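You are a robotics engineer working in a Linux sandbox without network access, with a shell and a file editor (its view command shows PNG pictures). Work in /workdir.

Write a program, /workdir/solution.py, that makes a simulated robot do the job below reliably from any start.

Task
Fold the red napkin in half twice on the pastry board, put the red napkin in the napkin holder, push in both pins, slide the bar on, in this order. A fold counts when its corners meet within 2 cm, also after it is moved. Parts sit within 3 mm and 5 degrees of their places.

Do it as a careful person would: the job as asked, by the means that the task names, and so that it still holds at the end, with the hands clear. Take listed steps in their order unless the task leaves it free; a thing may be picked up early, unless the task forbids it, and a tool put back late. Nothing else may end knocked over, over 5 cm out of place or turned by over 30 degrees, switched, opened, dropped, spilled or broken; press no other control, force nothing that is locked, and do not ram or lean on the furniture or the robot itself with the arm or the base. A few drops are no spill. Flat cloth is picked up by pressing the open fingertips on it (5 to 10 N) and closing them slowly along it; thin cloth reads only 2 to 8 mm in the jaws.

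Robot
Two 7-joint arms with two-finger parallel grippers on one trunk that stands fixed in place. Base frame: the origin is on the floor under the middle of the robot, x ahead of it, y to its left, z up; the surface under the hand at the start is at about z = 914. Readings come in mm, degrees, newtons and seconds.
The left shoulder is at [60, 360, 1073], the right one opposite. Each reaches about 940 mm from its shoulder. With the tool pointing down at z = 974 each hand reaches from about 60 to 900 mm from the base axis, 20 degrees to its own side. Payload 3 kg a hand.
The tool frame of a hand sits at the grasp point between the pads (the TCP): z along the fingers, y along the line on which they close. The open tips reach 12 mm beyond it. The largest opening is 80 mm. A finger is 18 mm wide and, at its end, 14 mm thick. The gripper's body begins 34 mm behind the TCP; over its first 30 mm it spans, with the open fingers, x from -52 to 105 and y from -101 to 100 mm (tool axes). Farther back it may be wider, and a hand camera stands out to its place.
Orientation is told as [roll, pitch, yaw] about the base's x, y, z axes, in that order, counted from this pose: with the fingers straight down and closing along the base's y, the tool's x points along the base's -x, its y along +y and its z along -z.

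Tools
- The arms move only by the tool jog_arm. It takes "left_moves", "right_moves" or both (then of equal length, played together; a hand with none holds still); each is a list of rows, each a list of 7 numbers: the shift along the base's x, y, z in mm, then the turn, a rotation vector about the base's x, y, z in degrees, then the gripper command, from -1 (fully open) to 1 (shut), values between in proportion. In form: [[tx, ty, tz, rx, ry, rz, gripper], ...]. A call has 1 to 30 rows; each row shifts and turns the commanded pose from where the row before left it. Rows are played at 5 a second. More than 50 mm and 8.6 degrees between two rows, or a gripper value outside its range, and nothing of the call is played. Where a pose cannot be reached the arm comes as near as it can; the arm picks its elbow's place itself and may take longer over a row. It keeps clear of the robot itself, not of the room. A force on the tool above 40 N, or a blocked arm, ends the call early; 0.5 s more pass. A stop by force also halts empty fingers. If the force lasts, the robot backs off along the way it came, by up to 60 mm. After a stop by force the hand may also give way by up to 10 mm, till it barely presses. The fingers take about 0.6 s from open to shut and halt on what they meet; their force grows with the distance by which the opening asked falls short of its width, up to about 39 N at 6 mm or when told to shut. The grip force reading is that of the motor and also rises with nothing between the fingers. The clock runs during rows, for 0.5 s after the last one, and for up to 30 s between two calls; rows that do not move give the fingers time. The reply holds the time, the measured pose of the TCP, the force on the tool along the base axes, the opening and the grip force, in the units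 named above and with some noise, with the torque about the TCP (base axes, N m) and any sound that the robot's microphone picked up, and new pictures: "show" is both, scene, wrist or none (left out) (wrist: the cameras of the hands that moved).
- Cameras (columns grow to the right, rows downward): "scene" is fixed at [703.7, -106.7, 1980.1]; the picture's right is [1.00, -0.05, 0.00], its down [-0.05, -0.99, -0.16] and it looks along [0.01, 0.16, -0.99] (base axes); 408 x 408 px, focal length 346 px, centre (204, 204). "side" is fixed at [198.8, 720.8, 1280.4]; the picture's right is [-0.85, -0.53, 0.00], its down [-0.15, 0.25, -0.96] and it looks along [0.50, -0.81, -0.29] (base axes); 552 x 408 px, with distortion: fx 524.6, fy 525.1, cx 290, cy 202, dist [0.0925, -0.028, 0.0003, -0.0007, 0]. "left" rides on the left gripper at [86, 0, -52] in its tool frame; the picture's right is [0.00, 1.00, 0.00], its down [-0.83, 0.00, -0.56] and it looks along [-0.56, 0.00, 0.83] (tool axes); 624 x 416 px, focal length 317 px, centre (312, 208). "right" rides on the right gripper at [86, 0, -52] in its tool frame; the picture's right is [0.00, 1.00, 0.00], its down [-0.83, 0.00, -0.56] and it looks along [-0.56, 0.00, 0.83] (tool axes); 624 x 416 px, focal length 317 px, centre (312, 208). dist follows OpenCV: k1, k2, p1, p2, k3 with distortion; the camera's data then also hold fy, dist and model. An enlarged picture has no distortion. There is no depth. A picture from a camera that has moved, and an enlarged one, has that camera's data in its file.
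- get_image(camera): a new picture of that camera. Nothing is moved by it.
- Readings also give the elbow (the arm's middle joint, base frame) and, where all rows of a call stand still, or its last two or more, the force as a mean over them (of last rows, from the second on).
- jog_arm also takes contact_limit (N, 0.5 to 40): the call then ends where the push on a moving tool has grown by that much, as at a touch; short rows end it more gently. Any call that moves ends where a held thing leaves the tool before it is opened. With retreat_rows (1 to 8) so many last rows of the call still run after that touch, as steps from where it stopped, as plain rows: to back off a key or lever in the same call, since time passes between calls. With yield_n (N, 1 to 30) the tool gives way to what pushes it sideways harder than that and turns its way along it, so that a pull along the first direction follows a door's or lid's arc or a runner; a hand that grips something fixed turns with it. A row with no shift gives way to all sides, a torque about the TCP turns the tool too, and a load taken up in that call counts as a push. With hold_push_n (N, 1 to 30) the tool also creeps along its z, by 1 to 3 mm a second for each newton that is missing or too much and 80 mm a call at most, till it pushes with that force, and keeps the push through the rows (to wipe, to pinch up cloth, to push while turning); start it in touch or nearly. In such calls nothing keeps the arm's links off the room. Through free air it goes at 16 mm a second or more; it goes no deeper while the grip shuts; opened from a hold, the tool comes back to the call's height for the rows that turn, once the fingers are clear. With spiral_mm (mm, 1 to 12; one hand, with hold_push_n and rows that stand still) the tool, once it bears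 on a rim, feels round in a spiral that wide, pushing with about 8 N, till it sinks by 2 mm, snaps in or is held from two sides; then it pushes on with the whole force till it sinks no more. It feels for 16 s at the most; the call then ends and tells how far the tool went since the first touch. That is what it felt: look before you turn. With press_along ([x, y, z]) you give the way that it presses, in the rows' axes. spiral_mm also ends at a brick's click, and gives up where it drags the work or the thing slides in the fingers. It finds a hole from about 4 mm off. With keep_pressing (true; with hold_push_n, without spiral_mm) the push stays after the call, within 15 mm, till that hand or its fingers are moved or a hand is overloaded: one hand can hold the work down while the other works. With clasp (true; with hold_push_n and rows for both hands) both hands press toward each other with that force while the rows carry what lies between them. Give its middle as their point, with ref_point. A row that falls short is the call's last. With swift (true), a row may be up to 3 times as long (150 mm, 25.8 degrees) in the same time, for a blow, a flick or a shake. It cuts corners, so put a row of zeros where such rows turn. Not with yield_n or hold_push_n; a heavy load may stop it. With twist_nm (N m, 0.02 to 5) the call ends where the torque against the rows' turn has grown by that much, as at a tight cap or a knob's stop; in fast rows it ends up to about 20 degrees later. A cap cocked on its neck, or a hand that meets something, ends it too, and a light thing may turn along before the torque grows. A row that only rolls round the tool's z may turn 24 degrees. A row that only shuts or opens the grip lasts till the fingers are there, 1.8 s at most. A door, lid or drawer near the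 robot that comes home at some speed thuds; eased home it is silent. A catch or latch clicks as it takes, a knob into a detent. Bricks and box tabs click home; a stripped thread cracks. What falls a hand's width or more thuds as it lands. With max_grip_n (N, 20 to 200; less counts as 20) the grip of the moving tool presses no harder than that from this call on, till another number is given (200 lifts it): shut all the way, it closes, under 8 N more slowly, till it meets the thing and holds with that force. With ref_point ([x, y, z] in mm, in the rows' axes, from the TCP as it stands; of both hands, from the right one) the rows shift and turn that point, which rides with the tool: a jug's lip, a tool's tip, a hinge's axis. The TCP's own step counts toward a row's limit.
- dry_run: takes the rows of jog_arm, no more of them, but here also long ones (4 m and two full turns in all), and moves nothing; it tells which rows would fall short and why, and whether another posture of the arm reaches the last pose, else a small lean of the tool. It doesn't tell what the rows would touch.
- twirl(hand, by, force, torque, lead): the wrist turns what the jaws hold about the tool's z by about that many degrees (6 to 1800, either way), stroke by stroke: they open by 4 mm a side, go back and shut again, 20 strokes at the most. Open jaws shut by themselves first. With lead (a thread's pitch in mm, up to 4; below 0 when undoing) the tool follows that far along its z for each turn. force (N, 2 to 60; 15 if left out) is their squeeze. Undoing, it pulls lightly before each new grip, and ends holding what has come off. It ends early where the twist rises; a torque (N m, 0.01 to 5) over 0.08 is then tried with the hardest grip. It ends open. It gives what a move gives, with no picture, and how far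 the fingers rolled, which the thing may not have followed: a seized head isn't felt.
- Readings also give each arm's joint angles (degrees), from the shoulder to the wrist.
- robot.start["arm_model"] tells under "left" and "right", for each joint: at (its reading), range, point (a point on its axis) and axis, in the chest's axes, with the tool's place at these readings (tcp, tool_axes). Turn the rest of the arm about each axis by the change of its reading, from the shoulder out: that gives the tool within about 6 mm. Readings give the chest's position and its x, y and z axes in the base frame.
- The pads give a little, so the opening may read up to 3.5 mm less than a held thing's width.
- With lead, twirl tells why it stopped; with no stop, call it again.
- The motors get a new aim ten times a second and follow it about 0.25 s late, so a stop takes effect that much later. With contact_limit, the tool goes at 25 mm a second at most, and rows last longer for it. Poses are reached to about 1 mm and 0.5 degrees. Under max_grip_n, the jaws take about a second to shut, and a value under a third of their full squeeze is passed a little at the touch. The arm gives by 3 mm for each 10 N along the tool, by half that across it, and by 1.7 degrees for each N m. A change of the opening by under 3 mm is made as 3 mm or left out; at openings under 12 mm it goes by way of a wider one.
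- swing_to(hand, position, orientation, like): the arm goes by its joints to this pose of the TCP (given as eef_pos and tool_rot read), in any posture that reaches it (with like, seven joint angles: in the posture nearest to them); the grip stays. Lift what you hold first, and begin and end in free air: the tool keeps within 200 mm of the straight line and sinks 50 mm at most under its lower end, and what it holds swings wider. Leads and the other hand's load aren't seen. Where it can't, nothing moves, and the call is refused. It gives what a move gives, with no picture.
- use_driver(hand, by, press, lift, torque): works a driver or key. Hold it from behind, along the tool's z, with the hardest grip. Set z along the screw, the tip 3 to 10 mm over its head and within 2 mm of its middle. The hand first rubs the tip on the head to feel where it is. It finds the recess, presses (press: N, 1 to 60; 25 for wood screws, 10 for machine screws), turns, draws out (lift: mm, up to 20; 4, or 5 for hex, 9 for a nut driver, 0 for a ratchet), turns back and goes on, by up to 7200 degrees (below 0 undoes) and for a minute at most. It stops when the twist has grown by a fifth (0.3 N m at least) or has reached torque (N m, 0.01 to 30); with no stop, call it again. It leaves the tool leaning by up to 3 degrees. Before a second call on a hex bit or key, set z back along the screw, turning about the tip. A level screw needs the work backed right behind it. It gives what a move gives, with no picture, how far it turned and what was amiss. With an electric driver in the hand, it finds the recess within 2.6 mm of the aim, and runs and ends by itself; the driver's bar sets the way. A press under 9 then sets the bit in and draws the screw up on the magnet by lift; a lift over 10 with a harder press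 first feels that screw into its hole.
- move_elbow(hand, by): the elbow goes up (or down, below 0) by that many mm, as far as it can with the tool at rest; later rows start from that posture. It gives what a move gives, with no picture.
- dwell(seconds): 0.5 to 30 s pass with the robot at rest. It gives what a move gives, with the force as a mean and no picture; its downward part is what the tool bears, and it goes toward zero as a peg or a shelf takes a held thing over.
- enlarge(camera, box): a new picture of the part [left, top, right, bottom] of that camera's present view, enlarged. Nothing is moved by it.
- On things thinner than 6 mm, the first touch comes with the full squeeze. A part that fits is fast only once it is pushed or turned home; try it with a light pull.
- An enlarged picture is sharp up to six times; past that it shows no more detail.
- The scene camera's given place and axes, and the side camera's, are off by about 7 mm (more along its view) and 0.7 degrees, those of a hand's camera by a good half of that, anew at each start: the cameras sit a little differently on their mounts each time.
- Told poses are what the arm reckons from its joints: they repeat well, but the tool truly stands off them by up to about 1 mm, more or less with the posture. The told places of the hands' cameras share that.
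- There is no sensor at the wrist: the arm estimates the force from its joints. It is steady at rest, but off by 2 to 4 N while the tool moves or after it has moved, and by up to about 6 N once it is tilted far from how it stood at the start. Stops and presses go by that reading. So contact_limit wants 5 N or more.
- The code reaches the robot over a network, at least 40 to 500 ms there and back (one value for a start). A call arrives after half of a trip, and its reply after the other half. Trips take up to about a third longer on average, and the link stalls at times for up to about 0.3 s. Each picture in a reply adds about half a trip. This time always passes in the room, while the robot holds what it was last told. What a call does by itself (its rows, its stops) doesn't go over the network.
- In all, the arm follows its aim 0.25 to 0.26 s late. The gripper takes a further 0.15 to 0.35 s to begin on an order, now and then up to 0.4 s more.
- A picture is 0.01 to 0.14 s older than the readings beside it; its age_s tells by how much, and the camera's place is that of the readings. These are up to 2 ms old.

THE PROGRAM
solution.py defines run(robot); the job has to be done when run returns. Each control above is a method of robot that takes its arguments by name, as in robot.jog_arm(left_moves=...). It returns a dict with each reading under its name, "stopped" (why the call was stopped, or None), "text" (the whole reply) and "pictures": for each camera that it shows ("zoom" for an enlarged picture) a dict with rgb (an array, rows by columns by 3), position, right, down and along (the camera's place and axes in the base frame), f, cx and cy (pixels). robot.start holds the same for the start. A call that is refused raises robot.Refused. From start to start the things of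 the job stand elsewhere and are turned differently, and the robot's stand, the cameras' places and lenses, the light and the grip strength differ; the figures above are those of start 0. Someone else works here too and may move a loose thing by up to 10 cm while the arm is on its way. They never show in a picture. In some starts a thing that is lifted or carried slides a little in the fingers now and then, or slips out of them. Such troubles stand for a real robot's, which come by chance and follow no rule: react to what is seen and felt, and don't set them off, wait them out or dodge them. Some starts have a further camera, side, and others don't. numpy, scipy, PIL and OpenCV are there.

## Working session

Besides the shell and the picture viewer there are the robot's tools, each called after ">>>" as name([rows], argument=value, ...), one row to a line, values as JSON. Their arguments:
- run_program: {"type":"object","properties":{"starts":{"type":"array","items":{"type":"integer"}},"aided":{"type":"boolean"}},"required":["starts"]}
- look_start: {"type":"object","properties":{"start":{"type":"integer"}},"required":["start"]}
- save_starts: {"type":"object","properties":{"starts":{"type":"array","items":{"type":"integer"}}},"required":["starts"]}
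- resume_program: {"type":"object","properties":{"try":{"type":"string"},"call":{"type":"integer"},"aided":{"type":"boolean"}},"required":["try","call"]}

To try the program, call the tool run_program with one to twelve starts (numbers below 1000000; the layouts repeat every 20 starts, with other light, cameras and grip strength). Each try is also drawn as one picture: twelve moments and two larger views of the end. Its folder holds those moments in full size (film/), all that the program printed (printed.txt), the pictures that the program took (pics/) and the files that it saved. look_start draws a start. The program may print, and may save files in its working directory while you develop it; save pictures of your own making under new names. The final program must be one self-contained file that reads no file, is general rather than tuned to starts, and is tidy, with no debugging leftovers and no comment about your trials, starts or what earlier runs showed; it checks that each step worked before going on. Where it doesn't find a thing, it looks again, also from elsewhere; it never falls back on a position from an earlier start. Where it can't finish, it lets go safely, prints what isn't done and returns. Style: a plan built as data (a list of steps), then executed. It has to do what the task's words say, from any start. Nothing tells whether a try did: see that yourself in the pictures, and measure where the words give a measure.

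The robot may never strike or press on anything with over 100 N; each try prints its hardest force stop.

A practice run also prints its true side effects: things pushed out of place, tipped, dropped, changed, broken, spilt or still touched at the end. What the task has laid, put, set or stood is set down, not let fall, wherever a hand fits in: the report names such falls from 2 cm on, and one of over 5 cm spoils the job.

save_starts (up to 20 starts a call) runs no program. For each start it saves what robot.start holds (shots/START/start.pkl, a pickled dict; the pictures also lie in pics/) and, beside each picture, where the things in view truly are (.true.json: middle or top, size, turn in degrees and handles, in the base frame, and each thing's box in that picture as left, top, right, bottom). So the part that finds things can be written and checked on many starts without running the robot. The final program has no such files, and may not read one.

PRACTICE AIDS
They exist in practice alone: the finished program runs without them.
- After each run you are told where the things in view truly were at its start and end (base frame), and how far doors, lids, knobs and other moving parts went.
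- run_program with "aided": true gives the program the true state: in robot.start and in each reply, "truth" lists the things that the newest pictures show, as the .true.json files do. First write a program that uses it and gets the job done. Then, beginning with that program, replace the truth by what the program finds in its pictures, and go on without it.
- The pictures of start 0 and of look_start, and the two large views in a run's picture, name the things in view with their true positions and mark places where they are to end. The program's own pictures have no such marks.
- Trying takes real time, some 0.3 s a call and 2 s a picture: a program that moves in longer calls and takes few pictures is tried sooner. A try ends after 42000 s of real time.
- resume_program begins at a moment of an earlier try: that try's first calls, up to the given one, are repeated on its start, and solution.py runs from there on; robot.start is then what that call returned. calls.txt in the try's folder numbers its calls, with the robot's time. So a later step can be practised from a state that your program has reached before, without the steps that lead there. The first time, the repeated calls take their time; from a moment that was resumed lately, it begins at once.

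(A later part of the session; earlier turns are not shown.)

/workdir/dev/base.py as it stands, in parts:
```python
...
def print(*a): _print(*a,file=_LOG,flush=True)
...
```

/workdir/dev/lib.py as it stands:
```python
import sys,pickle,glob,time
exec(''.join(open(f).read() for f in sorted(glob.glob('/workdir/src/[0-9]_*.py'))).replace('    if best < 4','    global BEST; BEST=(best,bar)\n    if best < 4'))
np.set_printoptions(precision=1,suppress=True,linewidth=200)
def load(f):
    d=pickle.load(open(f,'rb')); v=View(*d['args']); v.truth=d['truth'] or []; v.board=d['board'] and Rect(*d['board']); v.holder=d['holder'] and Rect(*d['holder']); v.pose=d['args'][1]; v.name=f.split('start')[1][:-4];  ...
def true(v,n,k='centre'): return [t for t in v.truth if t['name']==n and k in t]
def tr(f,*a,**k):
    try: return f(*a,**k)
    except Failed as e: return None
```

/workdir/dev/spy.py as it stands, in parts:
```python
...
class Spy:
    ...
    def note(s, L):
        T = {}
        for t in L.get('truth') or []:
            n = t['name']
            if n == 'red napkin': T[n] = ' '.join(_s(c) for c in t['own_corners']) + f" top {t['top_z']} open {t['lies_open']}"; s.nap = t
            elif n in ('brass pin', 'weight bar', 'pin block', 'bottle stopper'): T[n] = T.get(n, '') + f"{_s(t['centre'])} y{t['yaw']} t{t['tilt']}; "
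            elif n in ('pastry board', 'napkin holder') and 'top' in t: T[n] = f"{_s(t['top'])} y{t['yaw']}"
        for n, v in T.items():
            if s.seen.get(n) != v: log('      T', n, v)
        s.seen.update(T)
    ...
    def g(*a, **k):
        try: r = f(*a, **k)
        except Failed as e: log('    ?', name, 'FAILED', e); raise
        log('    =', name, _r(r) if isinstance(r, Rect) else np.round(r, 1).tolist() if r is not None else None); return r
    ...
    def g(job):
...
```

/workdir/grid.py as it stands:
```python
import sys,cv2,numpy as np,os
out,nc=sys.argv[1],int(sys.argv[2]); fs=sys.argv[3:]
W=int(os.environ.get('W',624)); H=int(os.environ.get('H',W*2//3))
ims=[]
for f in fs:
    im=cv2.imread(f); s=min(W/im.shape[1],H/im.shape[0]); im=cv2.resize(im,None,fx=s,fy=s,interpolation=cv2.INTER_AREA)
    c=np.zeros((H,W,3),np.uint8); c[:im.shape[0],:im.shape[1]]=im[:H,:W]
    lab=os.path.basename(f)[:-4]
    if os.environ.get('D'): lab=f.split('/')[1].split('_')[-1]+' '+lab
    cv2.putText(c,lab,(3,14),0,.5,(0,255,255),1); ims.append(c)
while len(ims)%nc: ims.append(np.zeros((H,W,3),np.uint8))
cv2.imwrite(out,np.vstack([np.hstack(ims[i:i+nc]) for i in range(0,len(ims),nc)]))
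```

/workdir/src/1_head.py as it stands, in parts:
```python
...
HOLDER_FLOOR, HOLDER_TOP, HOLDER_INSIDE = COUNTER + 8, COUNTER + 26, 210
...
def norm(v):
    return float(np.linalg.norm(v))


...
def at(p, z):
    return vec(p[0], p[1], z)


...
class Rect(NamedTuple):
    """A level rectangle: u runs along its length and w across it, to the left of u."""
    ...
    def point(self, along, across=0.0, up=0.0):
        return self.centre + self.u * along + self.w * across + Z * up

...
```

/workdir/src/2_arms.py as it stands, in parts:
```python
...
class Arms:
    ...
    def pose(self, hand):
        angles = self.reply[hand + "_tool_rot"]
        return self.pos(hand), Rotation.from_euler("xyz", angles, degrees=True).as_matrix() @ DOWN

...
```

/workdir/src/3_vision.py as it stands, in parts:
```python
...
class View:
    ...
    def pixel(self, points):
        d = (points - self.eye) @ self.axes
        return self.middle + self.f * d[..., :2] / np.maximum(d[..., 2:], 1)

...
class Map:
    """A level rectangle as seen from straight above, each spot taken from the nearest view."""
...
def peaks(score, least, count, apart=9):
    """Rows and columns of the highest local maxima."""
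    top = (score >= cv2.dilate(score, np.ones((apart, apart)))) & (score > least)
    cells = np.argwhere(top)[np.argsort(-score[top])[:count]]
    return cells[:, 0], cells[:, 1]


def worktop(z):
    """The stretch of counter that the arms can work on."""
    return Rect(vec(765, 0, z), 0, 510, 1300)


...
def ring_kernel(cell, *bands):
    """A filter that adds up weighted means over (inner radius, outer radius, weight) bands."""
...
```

```bash
cd /workdir && ls runs/015_start23 | grep -v pkl | tr '\n' ' '; sed -n '/STEP fold the napkin in half again/,$p' runs/015_start23/log.txt | cut -c1-220 | head -120
```

```text
calls.txt film film.png log.txt pics printed.txt s_fold_again.png s_fold_once.png s_smooth_corners.png s_turn_strip.png solution.py v002_calibrate_l.png v003_calibrate_r.png v005_calibrate_l.png v006_calibrate_r.png v008_calibrate_l.png v009_calibrate_r.png v011_calibrate_l.png v012_calibrate_r.png v014_lies_square_l.png v015_lies_square_r.png v020_fold_once_l.png v021_fold_once_r.png v030_fold_once_l.png v031_fold_once_r.png v033_fold_once_l.png v034_fold_once_r.png v053_measures_l.png v054_measures_r.png v064_lies_lengthwise_l.png v065_lies_lengthwise_r.png v071_fold_again_l.png v078_fold_again_l.png v084_fold_again_l.png v091_measures_l.png v092_measures_r.png v095_fold_again_l.png v101_fold_again_l.png v108_fold_again_r.png v121_measures_l.png v122_measures_r.png v125_fold_again_l.png v131_fold_again_l.png v138_fold_again_l.png v146_fold_again_l.png v152_fold_again_l.png v159_fold_again_l.png v169_measures_l.png v170_measures_r.png STEP fold the napkin in half again call 65
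ACT measures
GOAL measures False [745.5,19.1 yaw 2.0 286x144]
ACT fold_again
  #66 t=84.9/7 | l 600.7,86.2,1013.5 r0,0,-128 F0,0,-1.4 g80.0 | r 608.3,-198,1012.3 r0,0,132 F0.7,0,1.6 g79.6  
  #67 t=86.2/3 | l 613.9,74,993.9 r2,0,-133 F-0.8,0.6,-1.6 g50.0  
  #68 t=87.1/2 | l 612.7,75.4,992.8 r2,0,-133 F-0.4,0.5,-1.7 g50.0  
  #69 t=87.9/3 | l 611.5,74,993.2 r2,0,-133 F-1,-0.6,-1.2 g50.0  
  #70 t=88.7/2 | l 612.9,74.7,992.9 r2,0,-133 F-0.8,-1.7,-0.8 g50.0  
    view v071_fold_again_l
    = napkin_corner [597.0, 91.3, 928.0]
  #72 t=90.3/4 | l 610.2,80.1,944.5 r2,0,-133 F-1,-1.3,-0.7 g50.0  
  #73 t=91.5/8 | l 610.4,80.1,939.5 r2,0,-133 F-2.1,-0.1,4.6 g50.0  
  #74 t=92.4/8 | l 610.4,80.1,939.4 r2,0,-133 F-2.8,0.5,6.9 g50.2  
  #75 t=95.2/34 | l 610.9,79.2,940.1 r2,0,-133 F-1.1,-1.6,6.6 g2.0  
  #76 t=96.2/12 | l 610.2,80.3,953.8 r2,0,-133 F-1,-1,0.5 g2.0  
  #77 t=97.7/20 | l 643.1,49,983.4 r2,0,-133 F-0.8,-0.1,-1.1 g2.0  
      T red napkin 640,46,992 869,93,934 875,100,927 639,46,989 top 992.0 open 0.45
      T pastry board 753,10,926 y-89.0
    view v078_fold_again_l
RES bare 1.0 forced
  #79 t=99.6/24 | l 609.7,79.7,942.1 r2,0,-133 F-0.6,-1.6,-1.1 g2.0  
  #80 t=101.1/16 | l 609.8,79.7,942 r2,0,-133 F-0.2,-1.4,-0.9 g59.6  
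  #81 t=102.1/9 | l 609.3,79.8,982 r2,0,-133 F-2.2,-1.4,-2.2 g59.6  
  #82 t=103.5/4 | l 612.4,77.8,993.4 r2,0,-133 F-0.4,-1,-2.8 g55.6  
  #83 t=104.3/2 | l 611.3,77.8,993.3 r2,0,-133 F-0.4,-1,-3 g55.6  
      T red napkin 600,88,950 869,93,934 875,100,927 590,104,940 top 950.0 open 0.5
    view v084_fold_again_l
    ? napkin_corner FAILED the napkin's corner is not where it was
FAIL fold_again Failed("the napkin's corner is not where it was") 
RES fold_again 03 10,-16,10 12 -6,-7,7
  #86 t=106.1/4 | l 611.2,77.8,993.2 r2,0,-133 F-0.3,-1.3,-2.9 g79.6  
  #87 t=107.1/3 | l 611.4,77.6,1039.7 r2,0,-133 F-0.3,-0.7,-2.6 g79.6  
  #88 t=107.9/2 | r 608.3,-197.8,1012.7 r0,0,132 F-0.3,0.1,0.6 g79.6  
  #89 t=108.8/2 | r 607.3,-197.9,1039.1 r0,0,132 F0.6,-0.2,-1.8 g79.6  
ACT measures
  #90 t=110.6/5 | l 700.1,130.2,1129.9 r0,-0,-90 F-1.3,-1.3,-1.2 g79.6 | r 698.7,-130.1,1129.6 r0,0,90 F-0.3,0.3,-0.1 g79.6  
    view v091_measures_l
    view v092_measures_r
    = find_board [751,11 yaw 1.7 350x350]
    = napkin_rect [727.6,31.3 yaw -2.6 290x143]
GOAL measures False [727.6,31.3 yaw -2.6 290x143]
ACT fold_again
  #93 t=113.5/8 | l 585.4,109.4,1013.4 r0,0,-133 F0.4,1.3,0.1 g79.6 | r 572.1,-173.6,1012.2 r0,0,127 F0.6,-0.4,1.2 g79.6  
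  #94 t=114.9/4 | l 597,97,992.6 r2,-0,-138 F-0.4,-0.3,0.4 g49.6  
    view v095_fold_again_l
    = napkin_corner [582.0, 104.7, 928.0]
  #96 t=116.5/6 | l 593.6,91.9,944.3 r2,-0,-138 F-0.4,-2.3,-0.2 g49.6  
  #97 t=117.7/13 | l 593.9,91.9,939.4 r2,0,-138 F-1.8,-1.8,5.5 g49.6  
  #98 t=119.5/20 | l 594.1,91.8,939.9 r2,0,-137 F1.4,-1.1,5.2 g2.2  
  #99 t=120.6/12 | l 593.3,92.4,954 r2,0,-137 F-0.8,-0.1,-1.1 g2.2  
  #100 t=122.8/25 | l 624.1,59.4,983.2 r2,0,-137 F-0.4,-0.1,-1.6 g2.2  
      T red napkin 624,59,994 854,94,934 861,101,927 625,61,991 top 994.0 open 0.44
      T pastry board 760,5,926 y-88.0
    view v101_fold_again_l
RES bare 0.9652777777777778 
  #102 t=125.2/26 | l 593.2,92.1,954.1 r2,0,-137 F0.1,-0.6,-1.7 g2.2  
  #103 t=126.8/18 | l 593,84.2,953.9 r0,-20,-103 F-0.4,0.8,-0.4 g2.2  
  #104 t=129.0/23 | r 590,-24,992.7 r-2,0,132 F-0.5,0.9,0.1 g47.6  
  #105 t=130.6/14 | r 590.6,-22.3,993.2 r-2,-0,132 F-0.4,0.5,0.4 g47.6  
  #106 t=131.5/9 | r 591.7,-22.9,993.4 r-1,0,133 F0.5,-0.3,-0.5 g47.6  
  #107 t=132.3/7 | r 590.8,-23.3,992.2 r-2,-0,132 F-0.4,0.5,0.1 g47.6  
      T red napkin 594,88,964 853,95,934 859,102,927 593,88,961 top 964.0 open 0.47
    view v108_fold_again_r
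    = napkin_corner [582.9, -49.8, 928.0]
  #109 t=133.8/16 | r 594.1,-38.8,943 r-2,-0,132 F0.7,-0.4,1.1 g47.6  
  #110 t=135.1/15 | r 595,-38.8,938.6 r-2,-0,132 F0.7,-0.9,7.7 g47.6  
  #111 t=136.3/17 | r 595.2,-32.3,938.6 r-2,-0,132 F0.6,-3.2,5.9 g47.6  
  #112 t=138.1/23 | r 595.5,-30.4,939.4 r-2,-0,132 F0.5,0.5,6.7 g0.0  
  #113 t=139.2/12 | r 594.6,-32.7,953.4 r-2,-0,132 F0.5,0.5,-1.2 g0.0  
FAIL fold_again Failed('the right hand holds nothing') 
      T red napkin 594,88,964 841,87,934 847,94,927 593,88,961 top 964.0 open 0.47
RES fold_again 03 1,0,3 12 -6,-7,7
  #115 t=141.1/22 | l 593.1,84,943.7 r0,-20,-103 F1.3,0.3,2.4 g2.2 {'contact_limit': 7} stopped in row 5 (left hand): the force on the tool changed by as much as was asked; the commanded pose now lies on the row's line, 
   >> stopped in row 5 (left hand): the force on the tool changed by as much as was asked; the commanded pose now lies on the row's line, as far along as the tool got
  #116 t=142.3/13 | l 593,84,943.7 r0,-20,-103 F1.4,0.3,1 g32.2  
  #117 t=143.6/15 | l 592.8,84.5,1040.5 r0,-20,-103 F-1.2,0.1,-1.4 g32.2  
  #118 t=144.8/3 | r 594.7,-32.4,953.4 r-2,-0,132 F-0.9,0.6,-0.9 g30.0  
  #119 t=146.8/4 | r 594.3,-33,1039 r-2,-0,132 F2,-0.2,-1.4 g30.0  
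ACT measures
  #120 t=148.8/6 | l 699.8,130.2,1129.5 r0,-0,-90 F2.1,-1.5,-1.7 g79.8 | r 699.9,-130.5,1128.7 r-0,-0,90 F0,0.4,-0.8 g80.0  
      T red napkin 563,107,928 841,87,934 847,94,927 563,108,926 top 937.0 open 0.49
    view v121_measures_l
    view v122_measures_r
    = find_board [758.9,5.6 yaw 1.6 350x350]
    = napkin_rect [700.6,29.7 yaw -4.3 284x147]
GOAL measures False [700.6,29.7 yaw -4.3 284x147]
ACT fold_again
  #123 t=151.6/6 | l 563.6,114.3,1012.6 r0,-0,-134 F-0.7,-0.7,0.1 g79.8 | r 542.9,-173.3,1012.2 r-0,-0,126 F1.3,0.7,0.7 g80.0  
  #124 t=153.0/3 | l 575.4,101,992.9 r2,-0,-139 F-0.8,0.1,-0.2 g49.8  
    view v125_fold_again_l
    = napkin_corner [562.2, 112.1, 928.0]
  #126 t=154.6/5 | l 572.3,99.4,944.3 r2,-0,-139 F-1,-0.5,-1.3 g49.8  
  #127 t=155.8/12 | l 573,99.5,939.1 r2,-0,-139 F-2.3,0.5,5.5 g49.6  
  #128 t=157.7/23 | l 572.9,99.1,939.6 r2,-0,-139 F-1.5,-3.2,5.9 g2.2  
  #129 t=158.7/14 | l 572.6,99.7,954.4 r2,-0,-139 F0.8,-1.8,-1.4 g2.2  
  #130 t=160.2/18 | l 601,65.9,982.6 r2,-0,-139 F2.3,0.4,-1.9 g2.2  
      T red napkin 599,64,976 831,89,934 837,96,927 600,65,974 top 985.0 open 0.44
    view v131_fold_again_l
RES bare 0.25972222222222224 
  #132 t=162.0/22 | l 572.7,99.9,942.4 r2,-0,-139 F0.8,-0.5,-0.9 g2.2  
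  #133 t=163.4/16 | l 572.4,99.8,942.2 r2,0,-139 F-0.4,0.3,-3.1 g59.8  
  #134 t=164.5/10 | l 571.8,99.1,981.7 r2,0,-139 F0.8,0.5,-2.2 g59.8  
  #135 t=165.8/4 | l 574.4,96.9,992.3 r2,0,-139 F0,0.1,-0.6 g55.8  
  #136 t=166.7/2 | l 574.9,97.1,993.5 r2,-0,-139 F0.1,0.2,0.1 g55.8  
  #137 t=167.5/2 | l 575,97.2,993.2 r2,0,-139 F-0.4,0.4,-0.4 g55.8  
      T red napkin 551,125,922 829,90,934 836,96,927 559,120,915 top 937.0 open 0.5
    view v138_fold_again_l
    = napkin_corner [550.8, 129.3, 928.0]
  #139 t=169.1/6 | l 563.6,114.6,944.2 r2,0,-139 F0.9,-0.2,-0.9 g55.8  
  #140 t=170.3/11 | l 564,114.4,938.8 r2,0,-139 F-2.6,0.9,3.9 g55.6  
  #141 t=171.2/12 | l 564.5,114.1,938.7 r2,0,-139 F-2.5,0.6,4.6 g55.6  
  #142 t=172.0/10 | l 564.3,114.3,938.6 r2,0,-139 F-1.6,-0.6,5.8 g55.8  
  #143 t=174.6/31 | l 563.5,113.8,937.9 r2,0,-139 F-3,0.2,5.8 g1.8  
  #144 t=175.7/14 | l 563.6,114.4,952.5 r2,0,-139 F0,-0.5,2.4 g1.8  
  #145 t=177.1/14 | l 593.6,80.8,982.3 r2,0,-139 F-2.2,2.8,-1.1 g1.8  
      T red napkin 583,71,963 808,100,934 815,106,927 544,145,917 top 983.0 open 0.49
    view v146_fold_again_l
RES bare 0.0 
  #147 t=179.0/19 | l 564,114.8,942 r2,0,-139 F1.2,0.1,-1.5 g1.8  
```

```bash
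cd /workdir && D=1 W=390 python3 grid.py v/g.png 4 $(for s in 22 25 26 28; do for a in smooth_corners fold_again smooth_top carry_napkin; do ls runs/015_start$s/s_$a.png; done; done)
```

```text
(no output)
```

View /workdir/v/g.png

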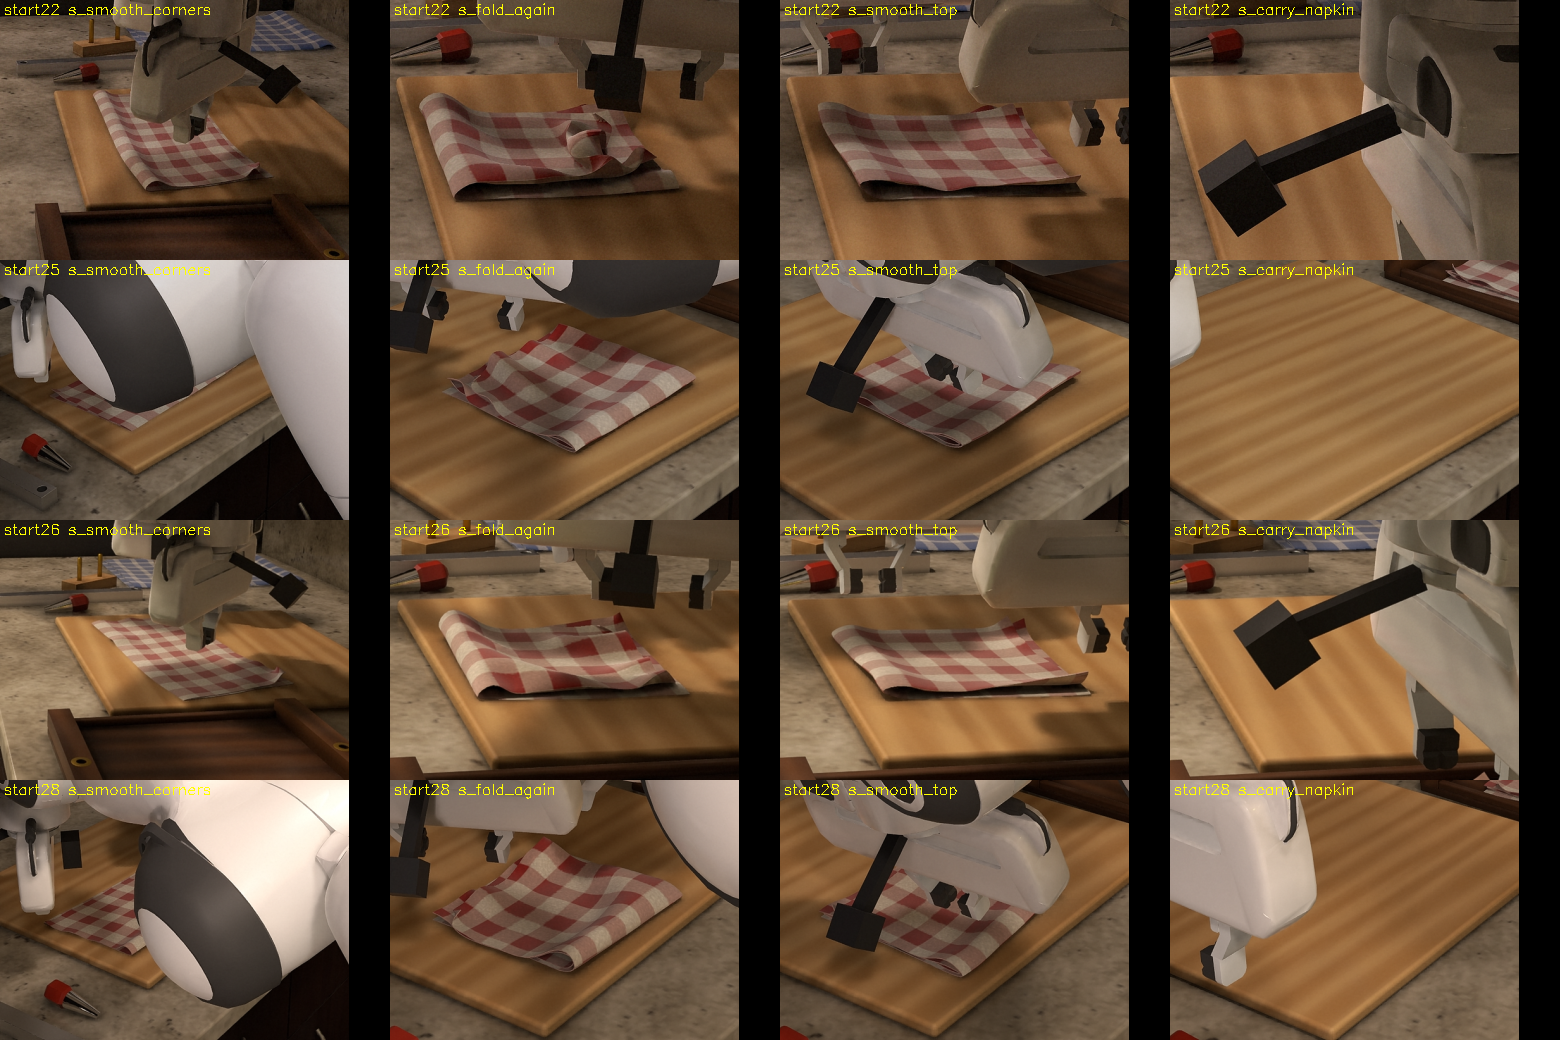

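```bash
cd /workdir && cat > dev/top.py <<'E'
exec(open('/workdir/dev/lib.py').read())
def top_img(views,c,size=(360,360),z=930,cell=0.7):
    a,b=np.meshgrid(np.arange(size[1]/2,-size[1]/2,-cell),np.arange(size[0]/2,-size[0]/2,-cell))
    P=np.dstack([c[0]+b,c[1]+a,np.full(a.shape,z)])
    out=np.zeros(P.shape,np.uint8); best=np.full(a.shape,np.inf)
    for v in views:
        u,w=v.pixel(P).astype(np.float32).transpose(2,0,1)
        im=cv2.remap(v.rgb,u,w,cv2.INTER_CUBIC); seen=cv2.remap(np.ones(v.rgb.shape[:2],np.uint8) if len(views)==1 else v.clear,u,w,cv2.INTER_NEAREST)>0
        d=np.where(seen,np.linalg.norm(P-v.eye,axis=2),np.inf); out[d<best]=im[d<best]; best=np.minimum(best,d)
    out=np.clip(out*(200/np.percentile(out,98)),0,255).astype(np.uint8)[:,:,::-1].copy()
    for v in views:
        for t in true(v,'red napkin','own_corners'):
            for k,p in enumerate(t['own_corners']):
                q=(int((c[1]+size[1]/2-p[1])/cell),int((c[0]+size[0]/2-p[0])/cell))
                cv2.circle(out,q,2,[(255,0,0),(0,255,0),(0,255,255),(255,0,255)][k],-1)
    cv2.putText(out,views[0].name,(2,12),0,.45,(255,255,255),1)
    return out
def sheet(ims,n,f='v/g.png'):
    while len(ims)%n: ims.append(ims[0]*0)
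    cv2.imwrite(f,np.vstack([np.hstack(ims[i:i+n]) for i in range(0,len(ims),n)]))
E
python3 - <<'E'
exec(open('dev/top.py').read())
ims=[]
for d in sorted(glob.glob('runs/015*')):
    fs=sorted(glob.glob(d+'/v*_measures_*.pkl'))[:2]
    vs=[load(f) for f in fs]; c=true(vs[0],'red napkin')[0]['centre']
    ims.append(top_img(vs,c,(210,360),cell=0.5))
sheet(ims,2)
E
```

```text
(no output)
```

View /workdir/v/g.png

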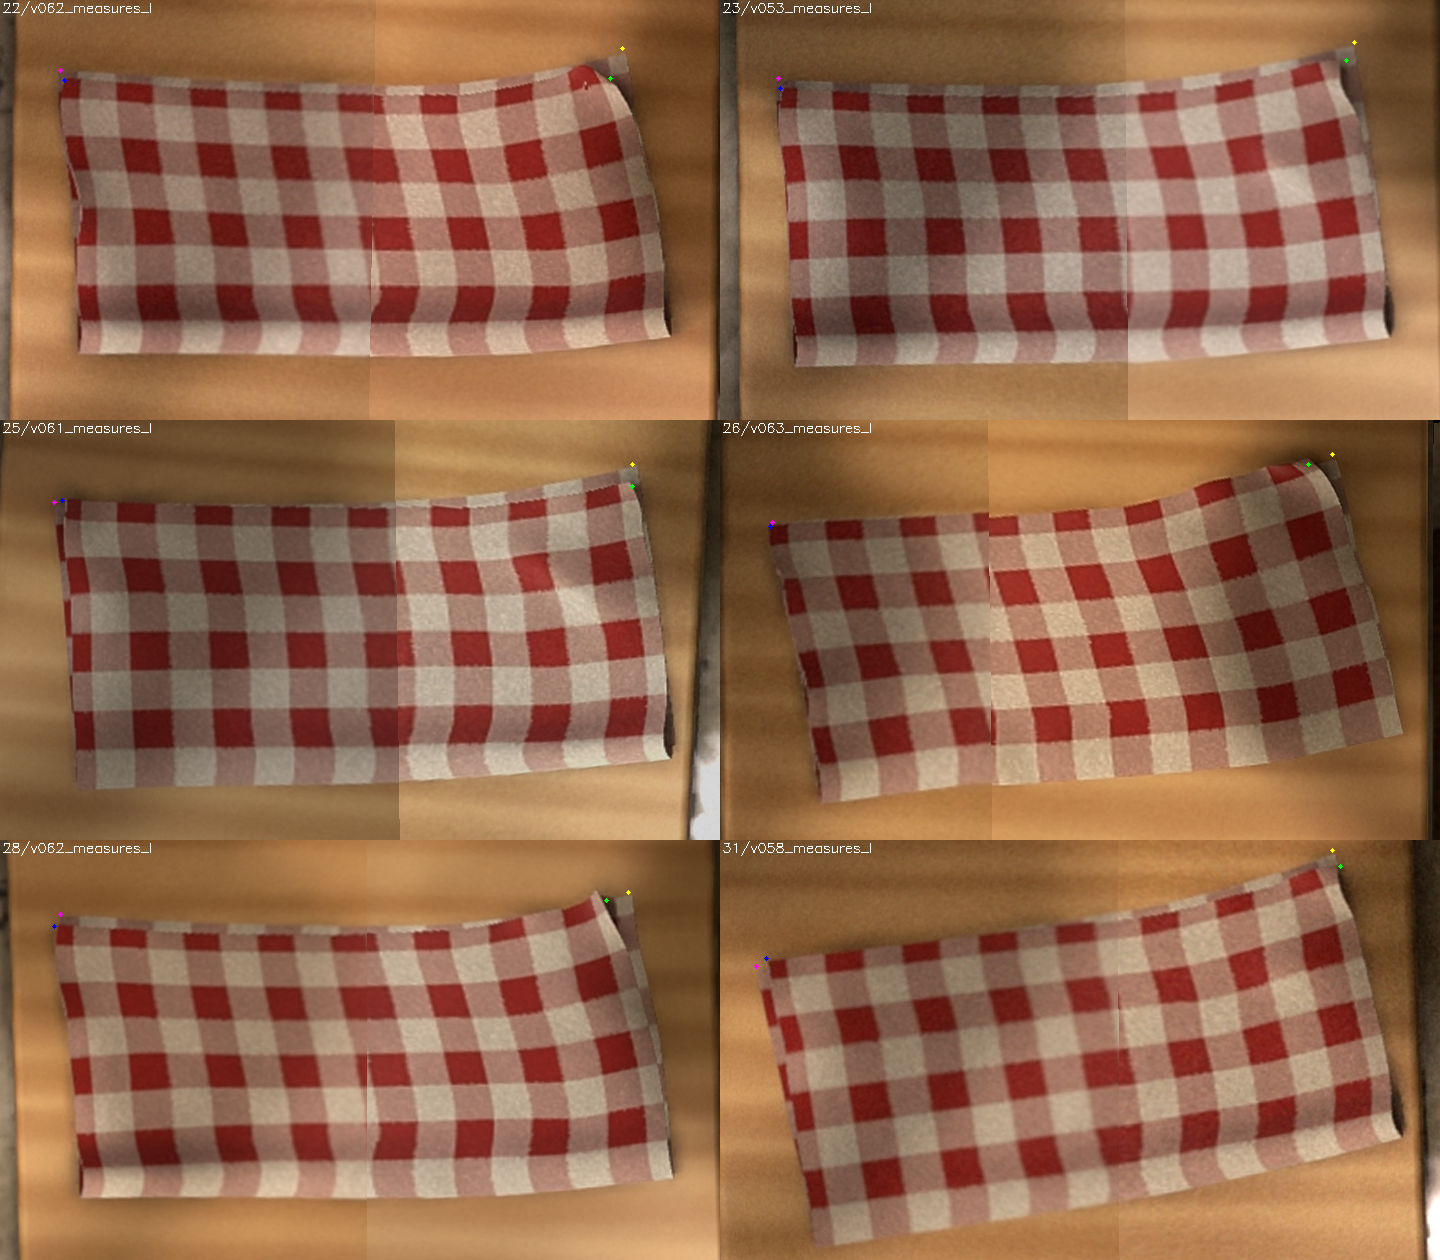

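```bash
cd /workdir && sed -n '/STEP slide the bar on/,$p' runs/015_start28/log.txt | cut -c1-170 | head -75; echo; sed -n '/ACT insert_pin/,/STEP push the far/p' runs/015_start22/log.txt | cut -c1-170 | head -48
```

```text
STEP slide the bar on call 241
ACT bar_is_on
  #242 t=340.8/3 | l 600.2,329.6,1089.3 r-0,-0,-90 F0.4,-1.8,-0.2 g32.0 | r 690.6,-331.7,1095.5 r0,0,90 F0.6,-0.9,-1.5 g79.8  
    view v243_bar_is_on_r
GOAL bar_is_on False [689.8,-302.7 yaw 0.0 135x130]
ACT fetch_bar
  #244 t=342.5/3 | l 700.4,349.7,1119.1 r-1,-0,-90 F0.3,0,-1.9 g80.0 | r 599.3,-330.1,1089.6 r-0,0,90 F0.5,0.9,-2.1 g79.8  
    view v245_fetch_bar_l
    = find_bar [708.6,316.2 yaw 4.2 254x22]
  #246 t=345.3/5 | l 706.5,346.1,1035.9 r-0,-0,-86 F0.9,-0.2,-0.8 g80.0  
    view v247_fetch_bar_l
    = find_bar [708.2,316.2 yaw 4.0 254x22]
  #248 t=349.3/7 | l 708.4,315.3,971 r-0,-0,4 F-0.2,-1.8,0.6 g32.0  
  #249 t=350.6/2 | l 709,315.8,949.4 r-0,-0,4 F1.3,0,-1.4 g32.0  
  #250 t=351.6/2 | l 707.9,316.5,949.7 r0,-0,4 F1,-0.6,-1.4 g32.0  
  #251 t=353.1/3 | l 708.2,316.7,944.2 r0,0,4 F0.5,0,0.7 g32.0 {'contact_limit': 10} stopped in row 4 (left hand): the force on the tool changed by as much as was asked; 
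   >> stopped in row 4 (left hand): the force on the tool changed by as much as was asked; the commanded pose now lies on the row's line, as far along as the tool got
FAIL fetch_bar Failed('the fingers do not get round the bar') 
  #252 t=354.4/3 | l 708.1,316.6,944.1 r0,0,4 F0.7,0.1,-0.3 g62.0  
  #253 t=355.7/3 | l 707.7,316.7,1039.7 r0,-0,4 F-0.8,-1,-0.5 g62.0  
  #254 t=356.6/2 | r 600.1,-329.5,1089.9 r-0,0,90 F-0.6,0.8,-1.7 g79.8  
  #255 t=357.5/2 | r 600.1,-329.5,1089.9 r-0,0,90 F-0.6,0.8,-1.7 g79.8  
ACT bar_is_on
  #256 t=360.9/6 | l 600.2,330,1089.7 r-0,0,-90 F0.2,-0.8,-1.8 g62.0 | r 689.7,-331.7,1094.4 r-0,0,90 F0,-0.4,-1.6 g79.8  
      T weight bar 797,343,923 y3.0 t0; 
    view v257_bar_is_on_r
GOAL bar_is_on False [689.8,-302.7 yaw 0.0 135x130]
ACT fetch_bar
  #258 t=363.3/4 | l 699.6,349.7,1119.7 r-0,0,-90 F0.7,-1,-1 g80.0 | r 600.8,-329.3,1089.3 r-0,0,90 F0.1,-0.8,-3.4 g79.8  
    view v259_fetch_bar_l
    = find_bar [796.7,343.3 yaw 3.0 254x22]
  #260 t=366.4/5 | l 795,372.8,1036.7 r-0,0,-87 F0.2,-2,-0.4 g80.0  
    view v261_fetch_bar_l
    = find_bar [796.6,342.6 yaw 3.0 254x22]
  #262 t=370.8/10 | l 795.7,342.3,971.5 r-0,0,4 F0.8,-0.3,-1 g31.8  
  #263 t=371.8/3 | l 796.1,342.2,950.1 r-0,0,3 F0.2,-0.5,-1 g31.8  
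  #264 t=372.8/2 | l 796.7,343.1,949.9 r0,0,3 F-1.2,1,-0.8 g31.8  
  #265 t=374.5/5 | l 796.7,342.8,927.2 r0,0,3 F-0.2,-0.7,0.8 g31.8 {'contact_limit': 10} 
  #266 t=375.8/4 | l 796.7,343,927.1 r0,0,3 F0,-0.5,0.9 g21.9  
  #267 t=377.2/4 | l 796.3,342.8,963.3 r0,0,3 F-1.3,-1,-3.6 g21.9  
  #268 t=380.3/10 | l 693.5,4.5,963.4 r0,-0,-88 F0.1,-0.8,-3.9 g21.9  
  #269 t=381.3/3 | l 693.7,4.1,950.5 r0,0,-88 F0.7,-1.5,-2.9 g21.9  
  #270 t=384.0/9 | l 693.6,4.4,938.8 r0,0,-88 F-0.2,-1.7,-2.5 g21.9 {'contact_limit': 8} stopped in row 10 (left hand): the force on the tool changed by as much as was as
   >> stopped in row 10 (left hand): the force on the tool changed by as much as was asked; the commanded pose now lies on the row's line, as far along as the tool got
  #271 t=385.1/3 | l 693.7,4.4,939 r0,0,-88 F-0.3,-1.6,-0.2 g31.9  
  #272 t=386.4/2 | l 693.2,4,983.8 r0,0,-88 F-1,-1.6,-0.6 g31.9  
ACT slide_bar_on
  #273 t=389.7/7 | l 600.7,328.9,1089.3 r0,-0,-90 F0.5,-1.2,-1.6 g31.9 | r 693.9,-116.9,1038.9 r-0,0,50 F-0.9,-0.9,-2.4 g31.5  
  #274 t=392.6/7 | r 659,4.1,1010.6 r-0,0,-0 F0,-1.7,-1 g31.5  
      T weight bar 693,4,935 y-88.0 t0; 
    view v275_slide_bar_on_r
    = find_bar [693,4 yaw -88.0 254x22]
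    = bar_on_board [692.3,3.5 yaw -88.0 254x22]
  #276 t=396.6/8 | r 692.7,2.3,984.5 r0,0,92 F0.1,-0.1,-1.5 g31.5  
  #277 t=397.6/2 | r 692.6,2.6,963.3 r0,0,92 F1,-0.5,-1.8 g31.5  
  #278 t=398.7/3 | r 692.4,3.6,963.4 r-0,-0,92 F-0.2,-1,-1.8 g31.5  
  #279 t=399.6/4 | r 692.4,3.3,964 r0,0,92 F-0.4,-0.9,-2.1 g31.5  
  #280 t=400.6/3 | r 692.4,3.6,964.5 r-0,-0,92 F-0.2,-1.8,-1.8 g31.5  
  #281 t=402.3/8 | r 692.4,3.4,940.8 r-0,-0,92 F-0.6,-0.5,-0.7 g31.5 {'contact_limit': 10} 
  #282 t=403.6/8 | r 692.3,3.3,940.9 r-0,-0,92 F-0.7,-0.7,-0.7 g21.9  
  #283 t=404.7/9 | r 691.8,3.1,963.9 r-0,-0,92 F-0.1,-0.7,-4.2 g21.9  
  #284 t=408.0/26 | r 689.2,-341.5,1002.5 r-0,-0,90 F-0.3,-0.8,-2.4 g21.9  
      T weight bar 690,-341,997 y-90.0 t0; 
    view v285_slide_bar_on_r
    ? find_holder FAILED the napkin holder's sockets are not in view
FAIL slide_bar_on Failed("the napkin holder's sockets are not in view") 
  #286 t=410.7/20 | l 599.4,329.8,1089.7 r0,-0,-90 F0.1,-0.4,-1.9 g61.9  
  #287 t=411.7/7 | l 599.9,329.7,1090 r0,-0,-90 F0.1,-1.9,-1.3 g61.9  
  #288 t=412.6/7 | r 690.2,-341.2,1005.3 r-0,-0,90 F-1.2,-1.8,-3.2 g21.9  
  #289 t=415.7/24 | r 693.5,4.5,1004.9 r-0,-0,92 F0.6,-0.4,-6 g21.9  
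  #290 t=417.4/14 | r 693.5,4.7,949.2 r-0,-0,92 F0.4,0.4,-4 g21.9  
  #291 t=419.8/18 | r 693.7,5,941.2 r-0,-0,92 F0.8,-0.1,-4.5 g21.9 {'contact_limit': 8} stopped in row 8 (right hand): the force on the tool changed by as much as was ask
   >> stopped in row 8 (right hand): the force on the tool changed by as much as was asked; the commanded pose now lies on the row's line, as far along as the tool got
  #292 t=421.1/10 | r 693.8,5,941.3 r-0,-0,92 F0.8,-0.1,-1.9 g31.9  
  #293 t=422.5/7 | r 693.9,5,986.5 r-0,-0,92 F1.1,-0.5,-1.3 g31.9  

ACT insert_pin
  #172 t=215.9/7 | l 600.7,330,1089.6 r0,0,-90 F0.5,-1,0.1 g31.7 | r 691,-92.2,1039.5 r0,0,90 F-1.4,1.2,-1.3 g79.6  
  #173 t=218.4/6 | r 690.2,8.1,1013.3 r0,-0,90 F-2,0.5,-1.2 g32.4  
      T brass pin 690,6,954 y-74.0 t0; 752,413,946 y-71.0 t0; 
    view v174_insert_pin_r
    = upright_pins [[689.6, 6.3, 926.0]]
  #175 t=219.6/2 | r 689.7,6.9,998.6 r0,-0,90 F-0.9,2,-1.5 g32.4  
  #176 t=220.6/2 | r 689.7,6.8,970.9 r0,-0,90 F-1.1,0.8,-0.2 g32.4  
  #177 t=221.8/4 | r 689.7,6.8,970.6 r0,-0,90 F-1.4,-0.1,-0.6 g7.6  
  #178 t=222.8/6 | r 689.7,6.7,992.9 r0,-0,90 F-1.3,1,-0.9 g6.5  
  #179 t=225.7/9 | r 805,-299.2,1013 r0,-0,90 F0,1.5,0.7 g6.5  
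      T brass pin 805,-300,977 y-75.0 t1; 752,413,946 y-71.0 t0; 
    view v180_insert_pin_r
    = exact_socket [805.4, -301.0, 940.0]
  #181 t=226.9/3 | r 805.6,-299.8,990.6 r0,0,90 F-1.7,0.4,1 g6.5  
  #182 t=227.7/3 | r 805.6,-300.7,990.2 r0,0,90 F-0.2,2.4,-0.1 g6.5  
  #183 t=229.7/7 | r 806.2,-301.2,985.5 r0,0,90 F-0.5,1.7,0.4 g6.5 {'contact_limit': 7} stopped in row 7 (right hand): the force on the tool changed by as much as was ask
   >> stopped in row 7 (right hand): the force on the tool changed by as much as was asked; the commanded pose now lies on the row's line, as far along as the tool got
  #184 t=246.9/67 | r 806,-300.7,983.1 r-0,-0,90 F-0.6,-1,7.7 g6.5 {'hold_push_n': 12, 'spiral_mm': 4} 
   >> the right tool went since the first touch: [-0.1, 0.4, -2.6]
FAIL insert_pin Failed('the pin does not enter its socket') 
  #185 t=248.2/5 | l 599.8,330.1,1089.9 r0,0,-90 F0.2,0.5,0.3 g61.6  
  #186 t=249.0/3 | l 599.8,330.1,1089.9 r0,0,-90 F0.1,0.3,0 g61.6  
  #187 t=250.1/6 | r 806.3,-300.6,983 r-0,-0,90 F0.5,-1.2,0.9 g6.5 {'contact_limit': 7} stopped in row 3 (right hand): the force on the tool changed by as much as was ask
   >> stopped in row 3 (right hand): the force on the tool changed by as much as was asked; the commanded pose now lies on the row's line, as far along as the tool got
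  #188 t=251.5/6 | r 805.9,-299.7,982.9 r-0,-0,90 F-0.7,-1,-0.8 g36.4  
  #189 t=252.6/3 | r 805.3,-298.5,1039 r-0,-0,90 F-0.4,0.9,-0.7 g36.4  
ACT pin_stands
  #190 t=254.7/5 | l 600.2,330.2,1089.9 r0,0,-90 F0.8,-0.1,0.5 g61.6 | r 688.3,-343.7,1094.4 r0,0,90 F-1.1,0.9,-0.3 g79.9  
      T red napkin 766,-233,930 755,-227,925 759,-214,923 758,-237,937 top 953.0 open 0.25
      T napkin holder 691,-302,922 y0.0
      T brass pin 807,-302,950 y-75.0 t0; 752,413,946 y-71.0 t0; 
    view v191_pin_stands_r
    = find_holder [690.5,-302 yaw -0.5 210x210]
    = upright_pins [[805.0, -302.7, 940.0]]
GOAL pin_stands True [691.6,-297.8 yaw 1.4 131x132]
STEP push the far pin home call 191
ACT insert_pin
  #215 t=289.2/5 | l 600.2,330.3,1090 r-0,-0,-90 F1.2,0.3,-0.3 g31.7 | r 689.7,-89.9,1039.5 r0,0,90 F-1.1,0.1,0.2 g79.9  
  #216 t=290.9/4 | r 689,9.4,1013.5 r0,0,90 F-0.8,0.5,-1.7 g31.7  
      T brass pin 807,-302,950 y-75.0 t0; 690,6,954 y-76.0 t0; 
      T pin block 727,405,924 y19.0 t0; 
    view v217_insert_pin_r
    = upright_pins [[689.7, 5.8, 926.0]]
  #218 t=291.9/2 | r 689,7.2,998.8 r0,0,90 F0.1,0.6,0.1 g31.7  
  #219 t=292.7/2 | r 689.7,5.9,998.8 r0,0,90 F-0.5,1.4,-0.1 g31.7  
  #220 t=293.7/3 | r 689.3,5.9,971.1 r0,0,90 F-1.4,0,-0.1 g31.7  
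  #221 t=295.1/6 | r 689.4,5.8,971 r0,0,90 F-0.8,-0.1,-0.2 g7.6  
```

```bash
cd /workdir && ls runs/01[45]*/v*slide_bar_on*.png | tr '\n' ' '; python3 - <<'E'
exec(open('dev/lib.py').read())
for f in sorted(glob.glob('runs/01[45]*/v*slide_bar_on*.pkl')):
    v=load(f)
    if v.pose[0][1]>-200: continue
    top = Map([v], worktop(HOLDER_TOP), 1.0)
    brass = np.clip((top.yellow - top.red - 0.05) / 0.3, 0, 1) * top.seen
    score = cv2.GaussianBlur(cv2.filter2D(brass, -1, ring_kernel(1, (5, 8, 1), (8, 11, -1))),(0,0),.7)
    c=peaks(score,0.1,4,24)
    print(v.name,v.pose[0],[(p[:2].tolist(),round(float(s),2)) for p,s in zip(top.points[c],score[c])], [round(float(np.median(w.red[w.seen])),2) for w in [Map([v], Rect(at(v.holder.point(e*116),940), 0, 10, 180), 2) for e in (-1,1)]])
E
D=1 W=624 python3 grid.py v/g.png 2 runs/015_start28/v285*.png $(ls runs/015_start26/v*slide_bar_on*.png | tail -1)
```

```text
runs/014_start21/v224_slide_bar_on_r.png runs/014_start21/v230_slide_bar_on_r.png runs/014_start24/v219_slide_bar_on_r.png runs/014_start27/v232_slide_bar_on_r.png runs/015_start22/v256_slide_bar_on_r.png runs/015_start22/v265_slide_bar_on_r.png runs/015_start25/v287_slide_bar_on_r.png runs/015_start25/v295_slide_bar_on_r.png runs/015_start26/v259_slide_bar_on_r.png runs/015_start26/v269_slide_bar_on_r.png runs/015_start28/v275_slide_bar_on_r.png runs/015_start28/v285_slide_bar_on_r.png runs/015_start28/v309_slide_bar_on_r.png runs/015_start28/v317_slide_bar_on_r.png runs/015_start28/v341_slide_bar_on_r.png runs/015_start28/v349_slide_bar_on_r.png runs/015_start28/v373_slide_bar_on_r.png runs/015_start28/v381_slide_bar_on_r.png runs/015_start28/v405_slide_bar_on_r.png runs/015_start28/v413_slide_bar_on_r.png 21/v230_slide_bar_on_r [ 689.2 -388.4 1002.9] [([573.0, -349.0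], 0.64), ([805.0, -349.0], 0.54), ([862.0, -287.0], 0.36), ([520.0, -289.0], 0.34)] [0.1, 0.31]
22/v265_slide_bar_on_r [ 690.3 -341.1 1003.4] [([576.0, -301.0], 0.65), ([806.0, -303.0], 0.55), ([544.0, -264.0], 0.4), ([521.0, -242.0], 0.38)] [0.07, 0.31]
25/v295_slide_bar_on_r [ 689.  -342.4 1002.9] [([574.0, -302.0], 0.66), ([805.0, -302.0], 0.56), ([519.0, -241.0], 0.39), ([858.0, -242.0], 0.37)] [0.08, 0.3]
26/v269_slide_bar_on_r [ 689.1 -392.  1002.9] [([576.0, -353.0], 0.65), ([804.0, -353.0], 0.54), ([855.0, -294.0], 0.36), ([524.0, -292.0], 0.36)] [0.09, 0.32]
28/v285_slide_bar_on_r [ 689.2 -341.5 1002.5] [([576.0, -302.0], 0.66), ([805.0, -301.0], 0.56), ([519.0, -238.0], 0.37), ([863.0, -238.0], 0.37)] [0.05, 0.31]
28/v317_slide_bar_on_r [ 689.7 -341.1 1002.7] [([576.0, -302.0], 0.66), ([805.0, -302.0], 0.56), ([863.0, -238.0], 0.37), ([519.0, -238.0], 0.37)] [0.05, 0.31]
28/v349_slide_bar_on_r [ 689.8 -341.9 1003.4] [([576.0, -302.0], 0.66), ([805.0, -302.0], 0.57), ([519.0, -238.0], 0.4), ([863.0, -238.0], 0.37)] [0.05, 0.31]
28/v381_slide_bar_on_r [ 690.2 -340.6 1002.5] [([576.0, -302.0], 0.66), ([805.0, -302.0], 0.56), ([520.0, -239.0], 0.38), ([862.0, -239.0], 0.36)] [0.05, 0.31]
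28/v413_slide_bar_on_r [ 690.5 -341.5 1003.1] [([576.0, -302.0], 0.67), ([805.0, -302.0], 0.56), ([520.0, -238.0], 0.37), ([862.0, -239.0], 0.37)] [0.05, 0.31]
```

View /workdir/v/g.png

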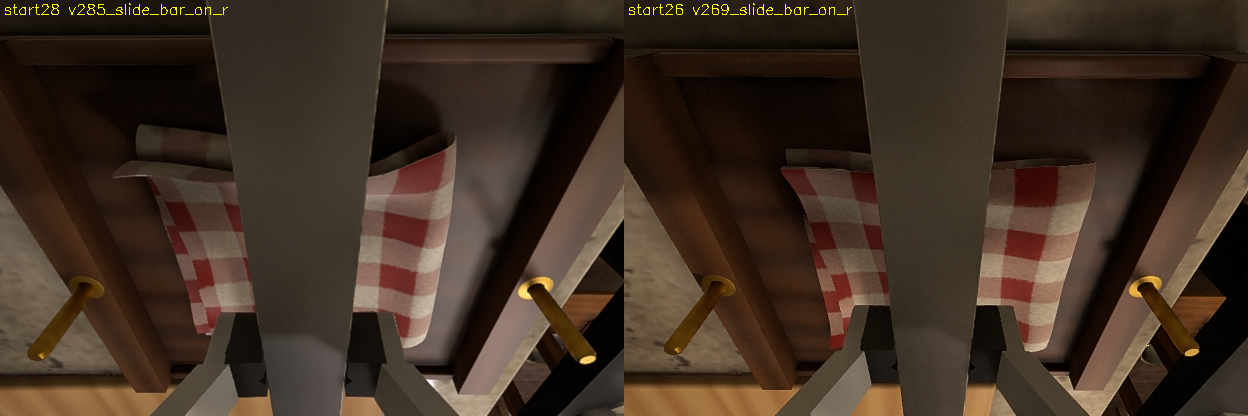

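```bash
cd /workdir && python3 - <<'E'
exec(open('dev/top.py').read())
ims=[]
for k,pat in enumerate(['measures','centred_in_holder']):
  for s in (22,25,26,28):
    d=f'runs/015_start{s}'
    fs=sorted(glob.glob(d+f'/v*_{pat}_*.pkl'))
    fs=fs[-2:] if k==0 else fs[-1:]
    vs=[load(f) for f in fs]; c=true(vs[0],'red napkin')[0]['centre']
    ims.append(top_img(vs,c,(195,195),cell=0.5,z=934-4*k))
sheet(ims,4)
E
```

```text
(no output)
```

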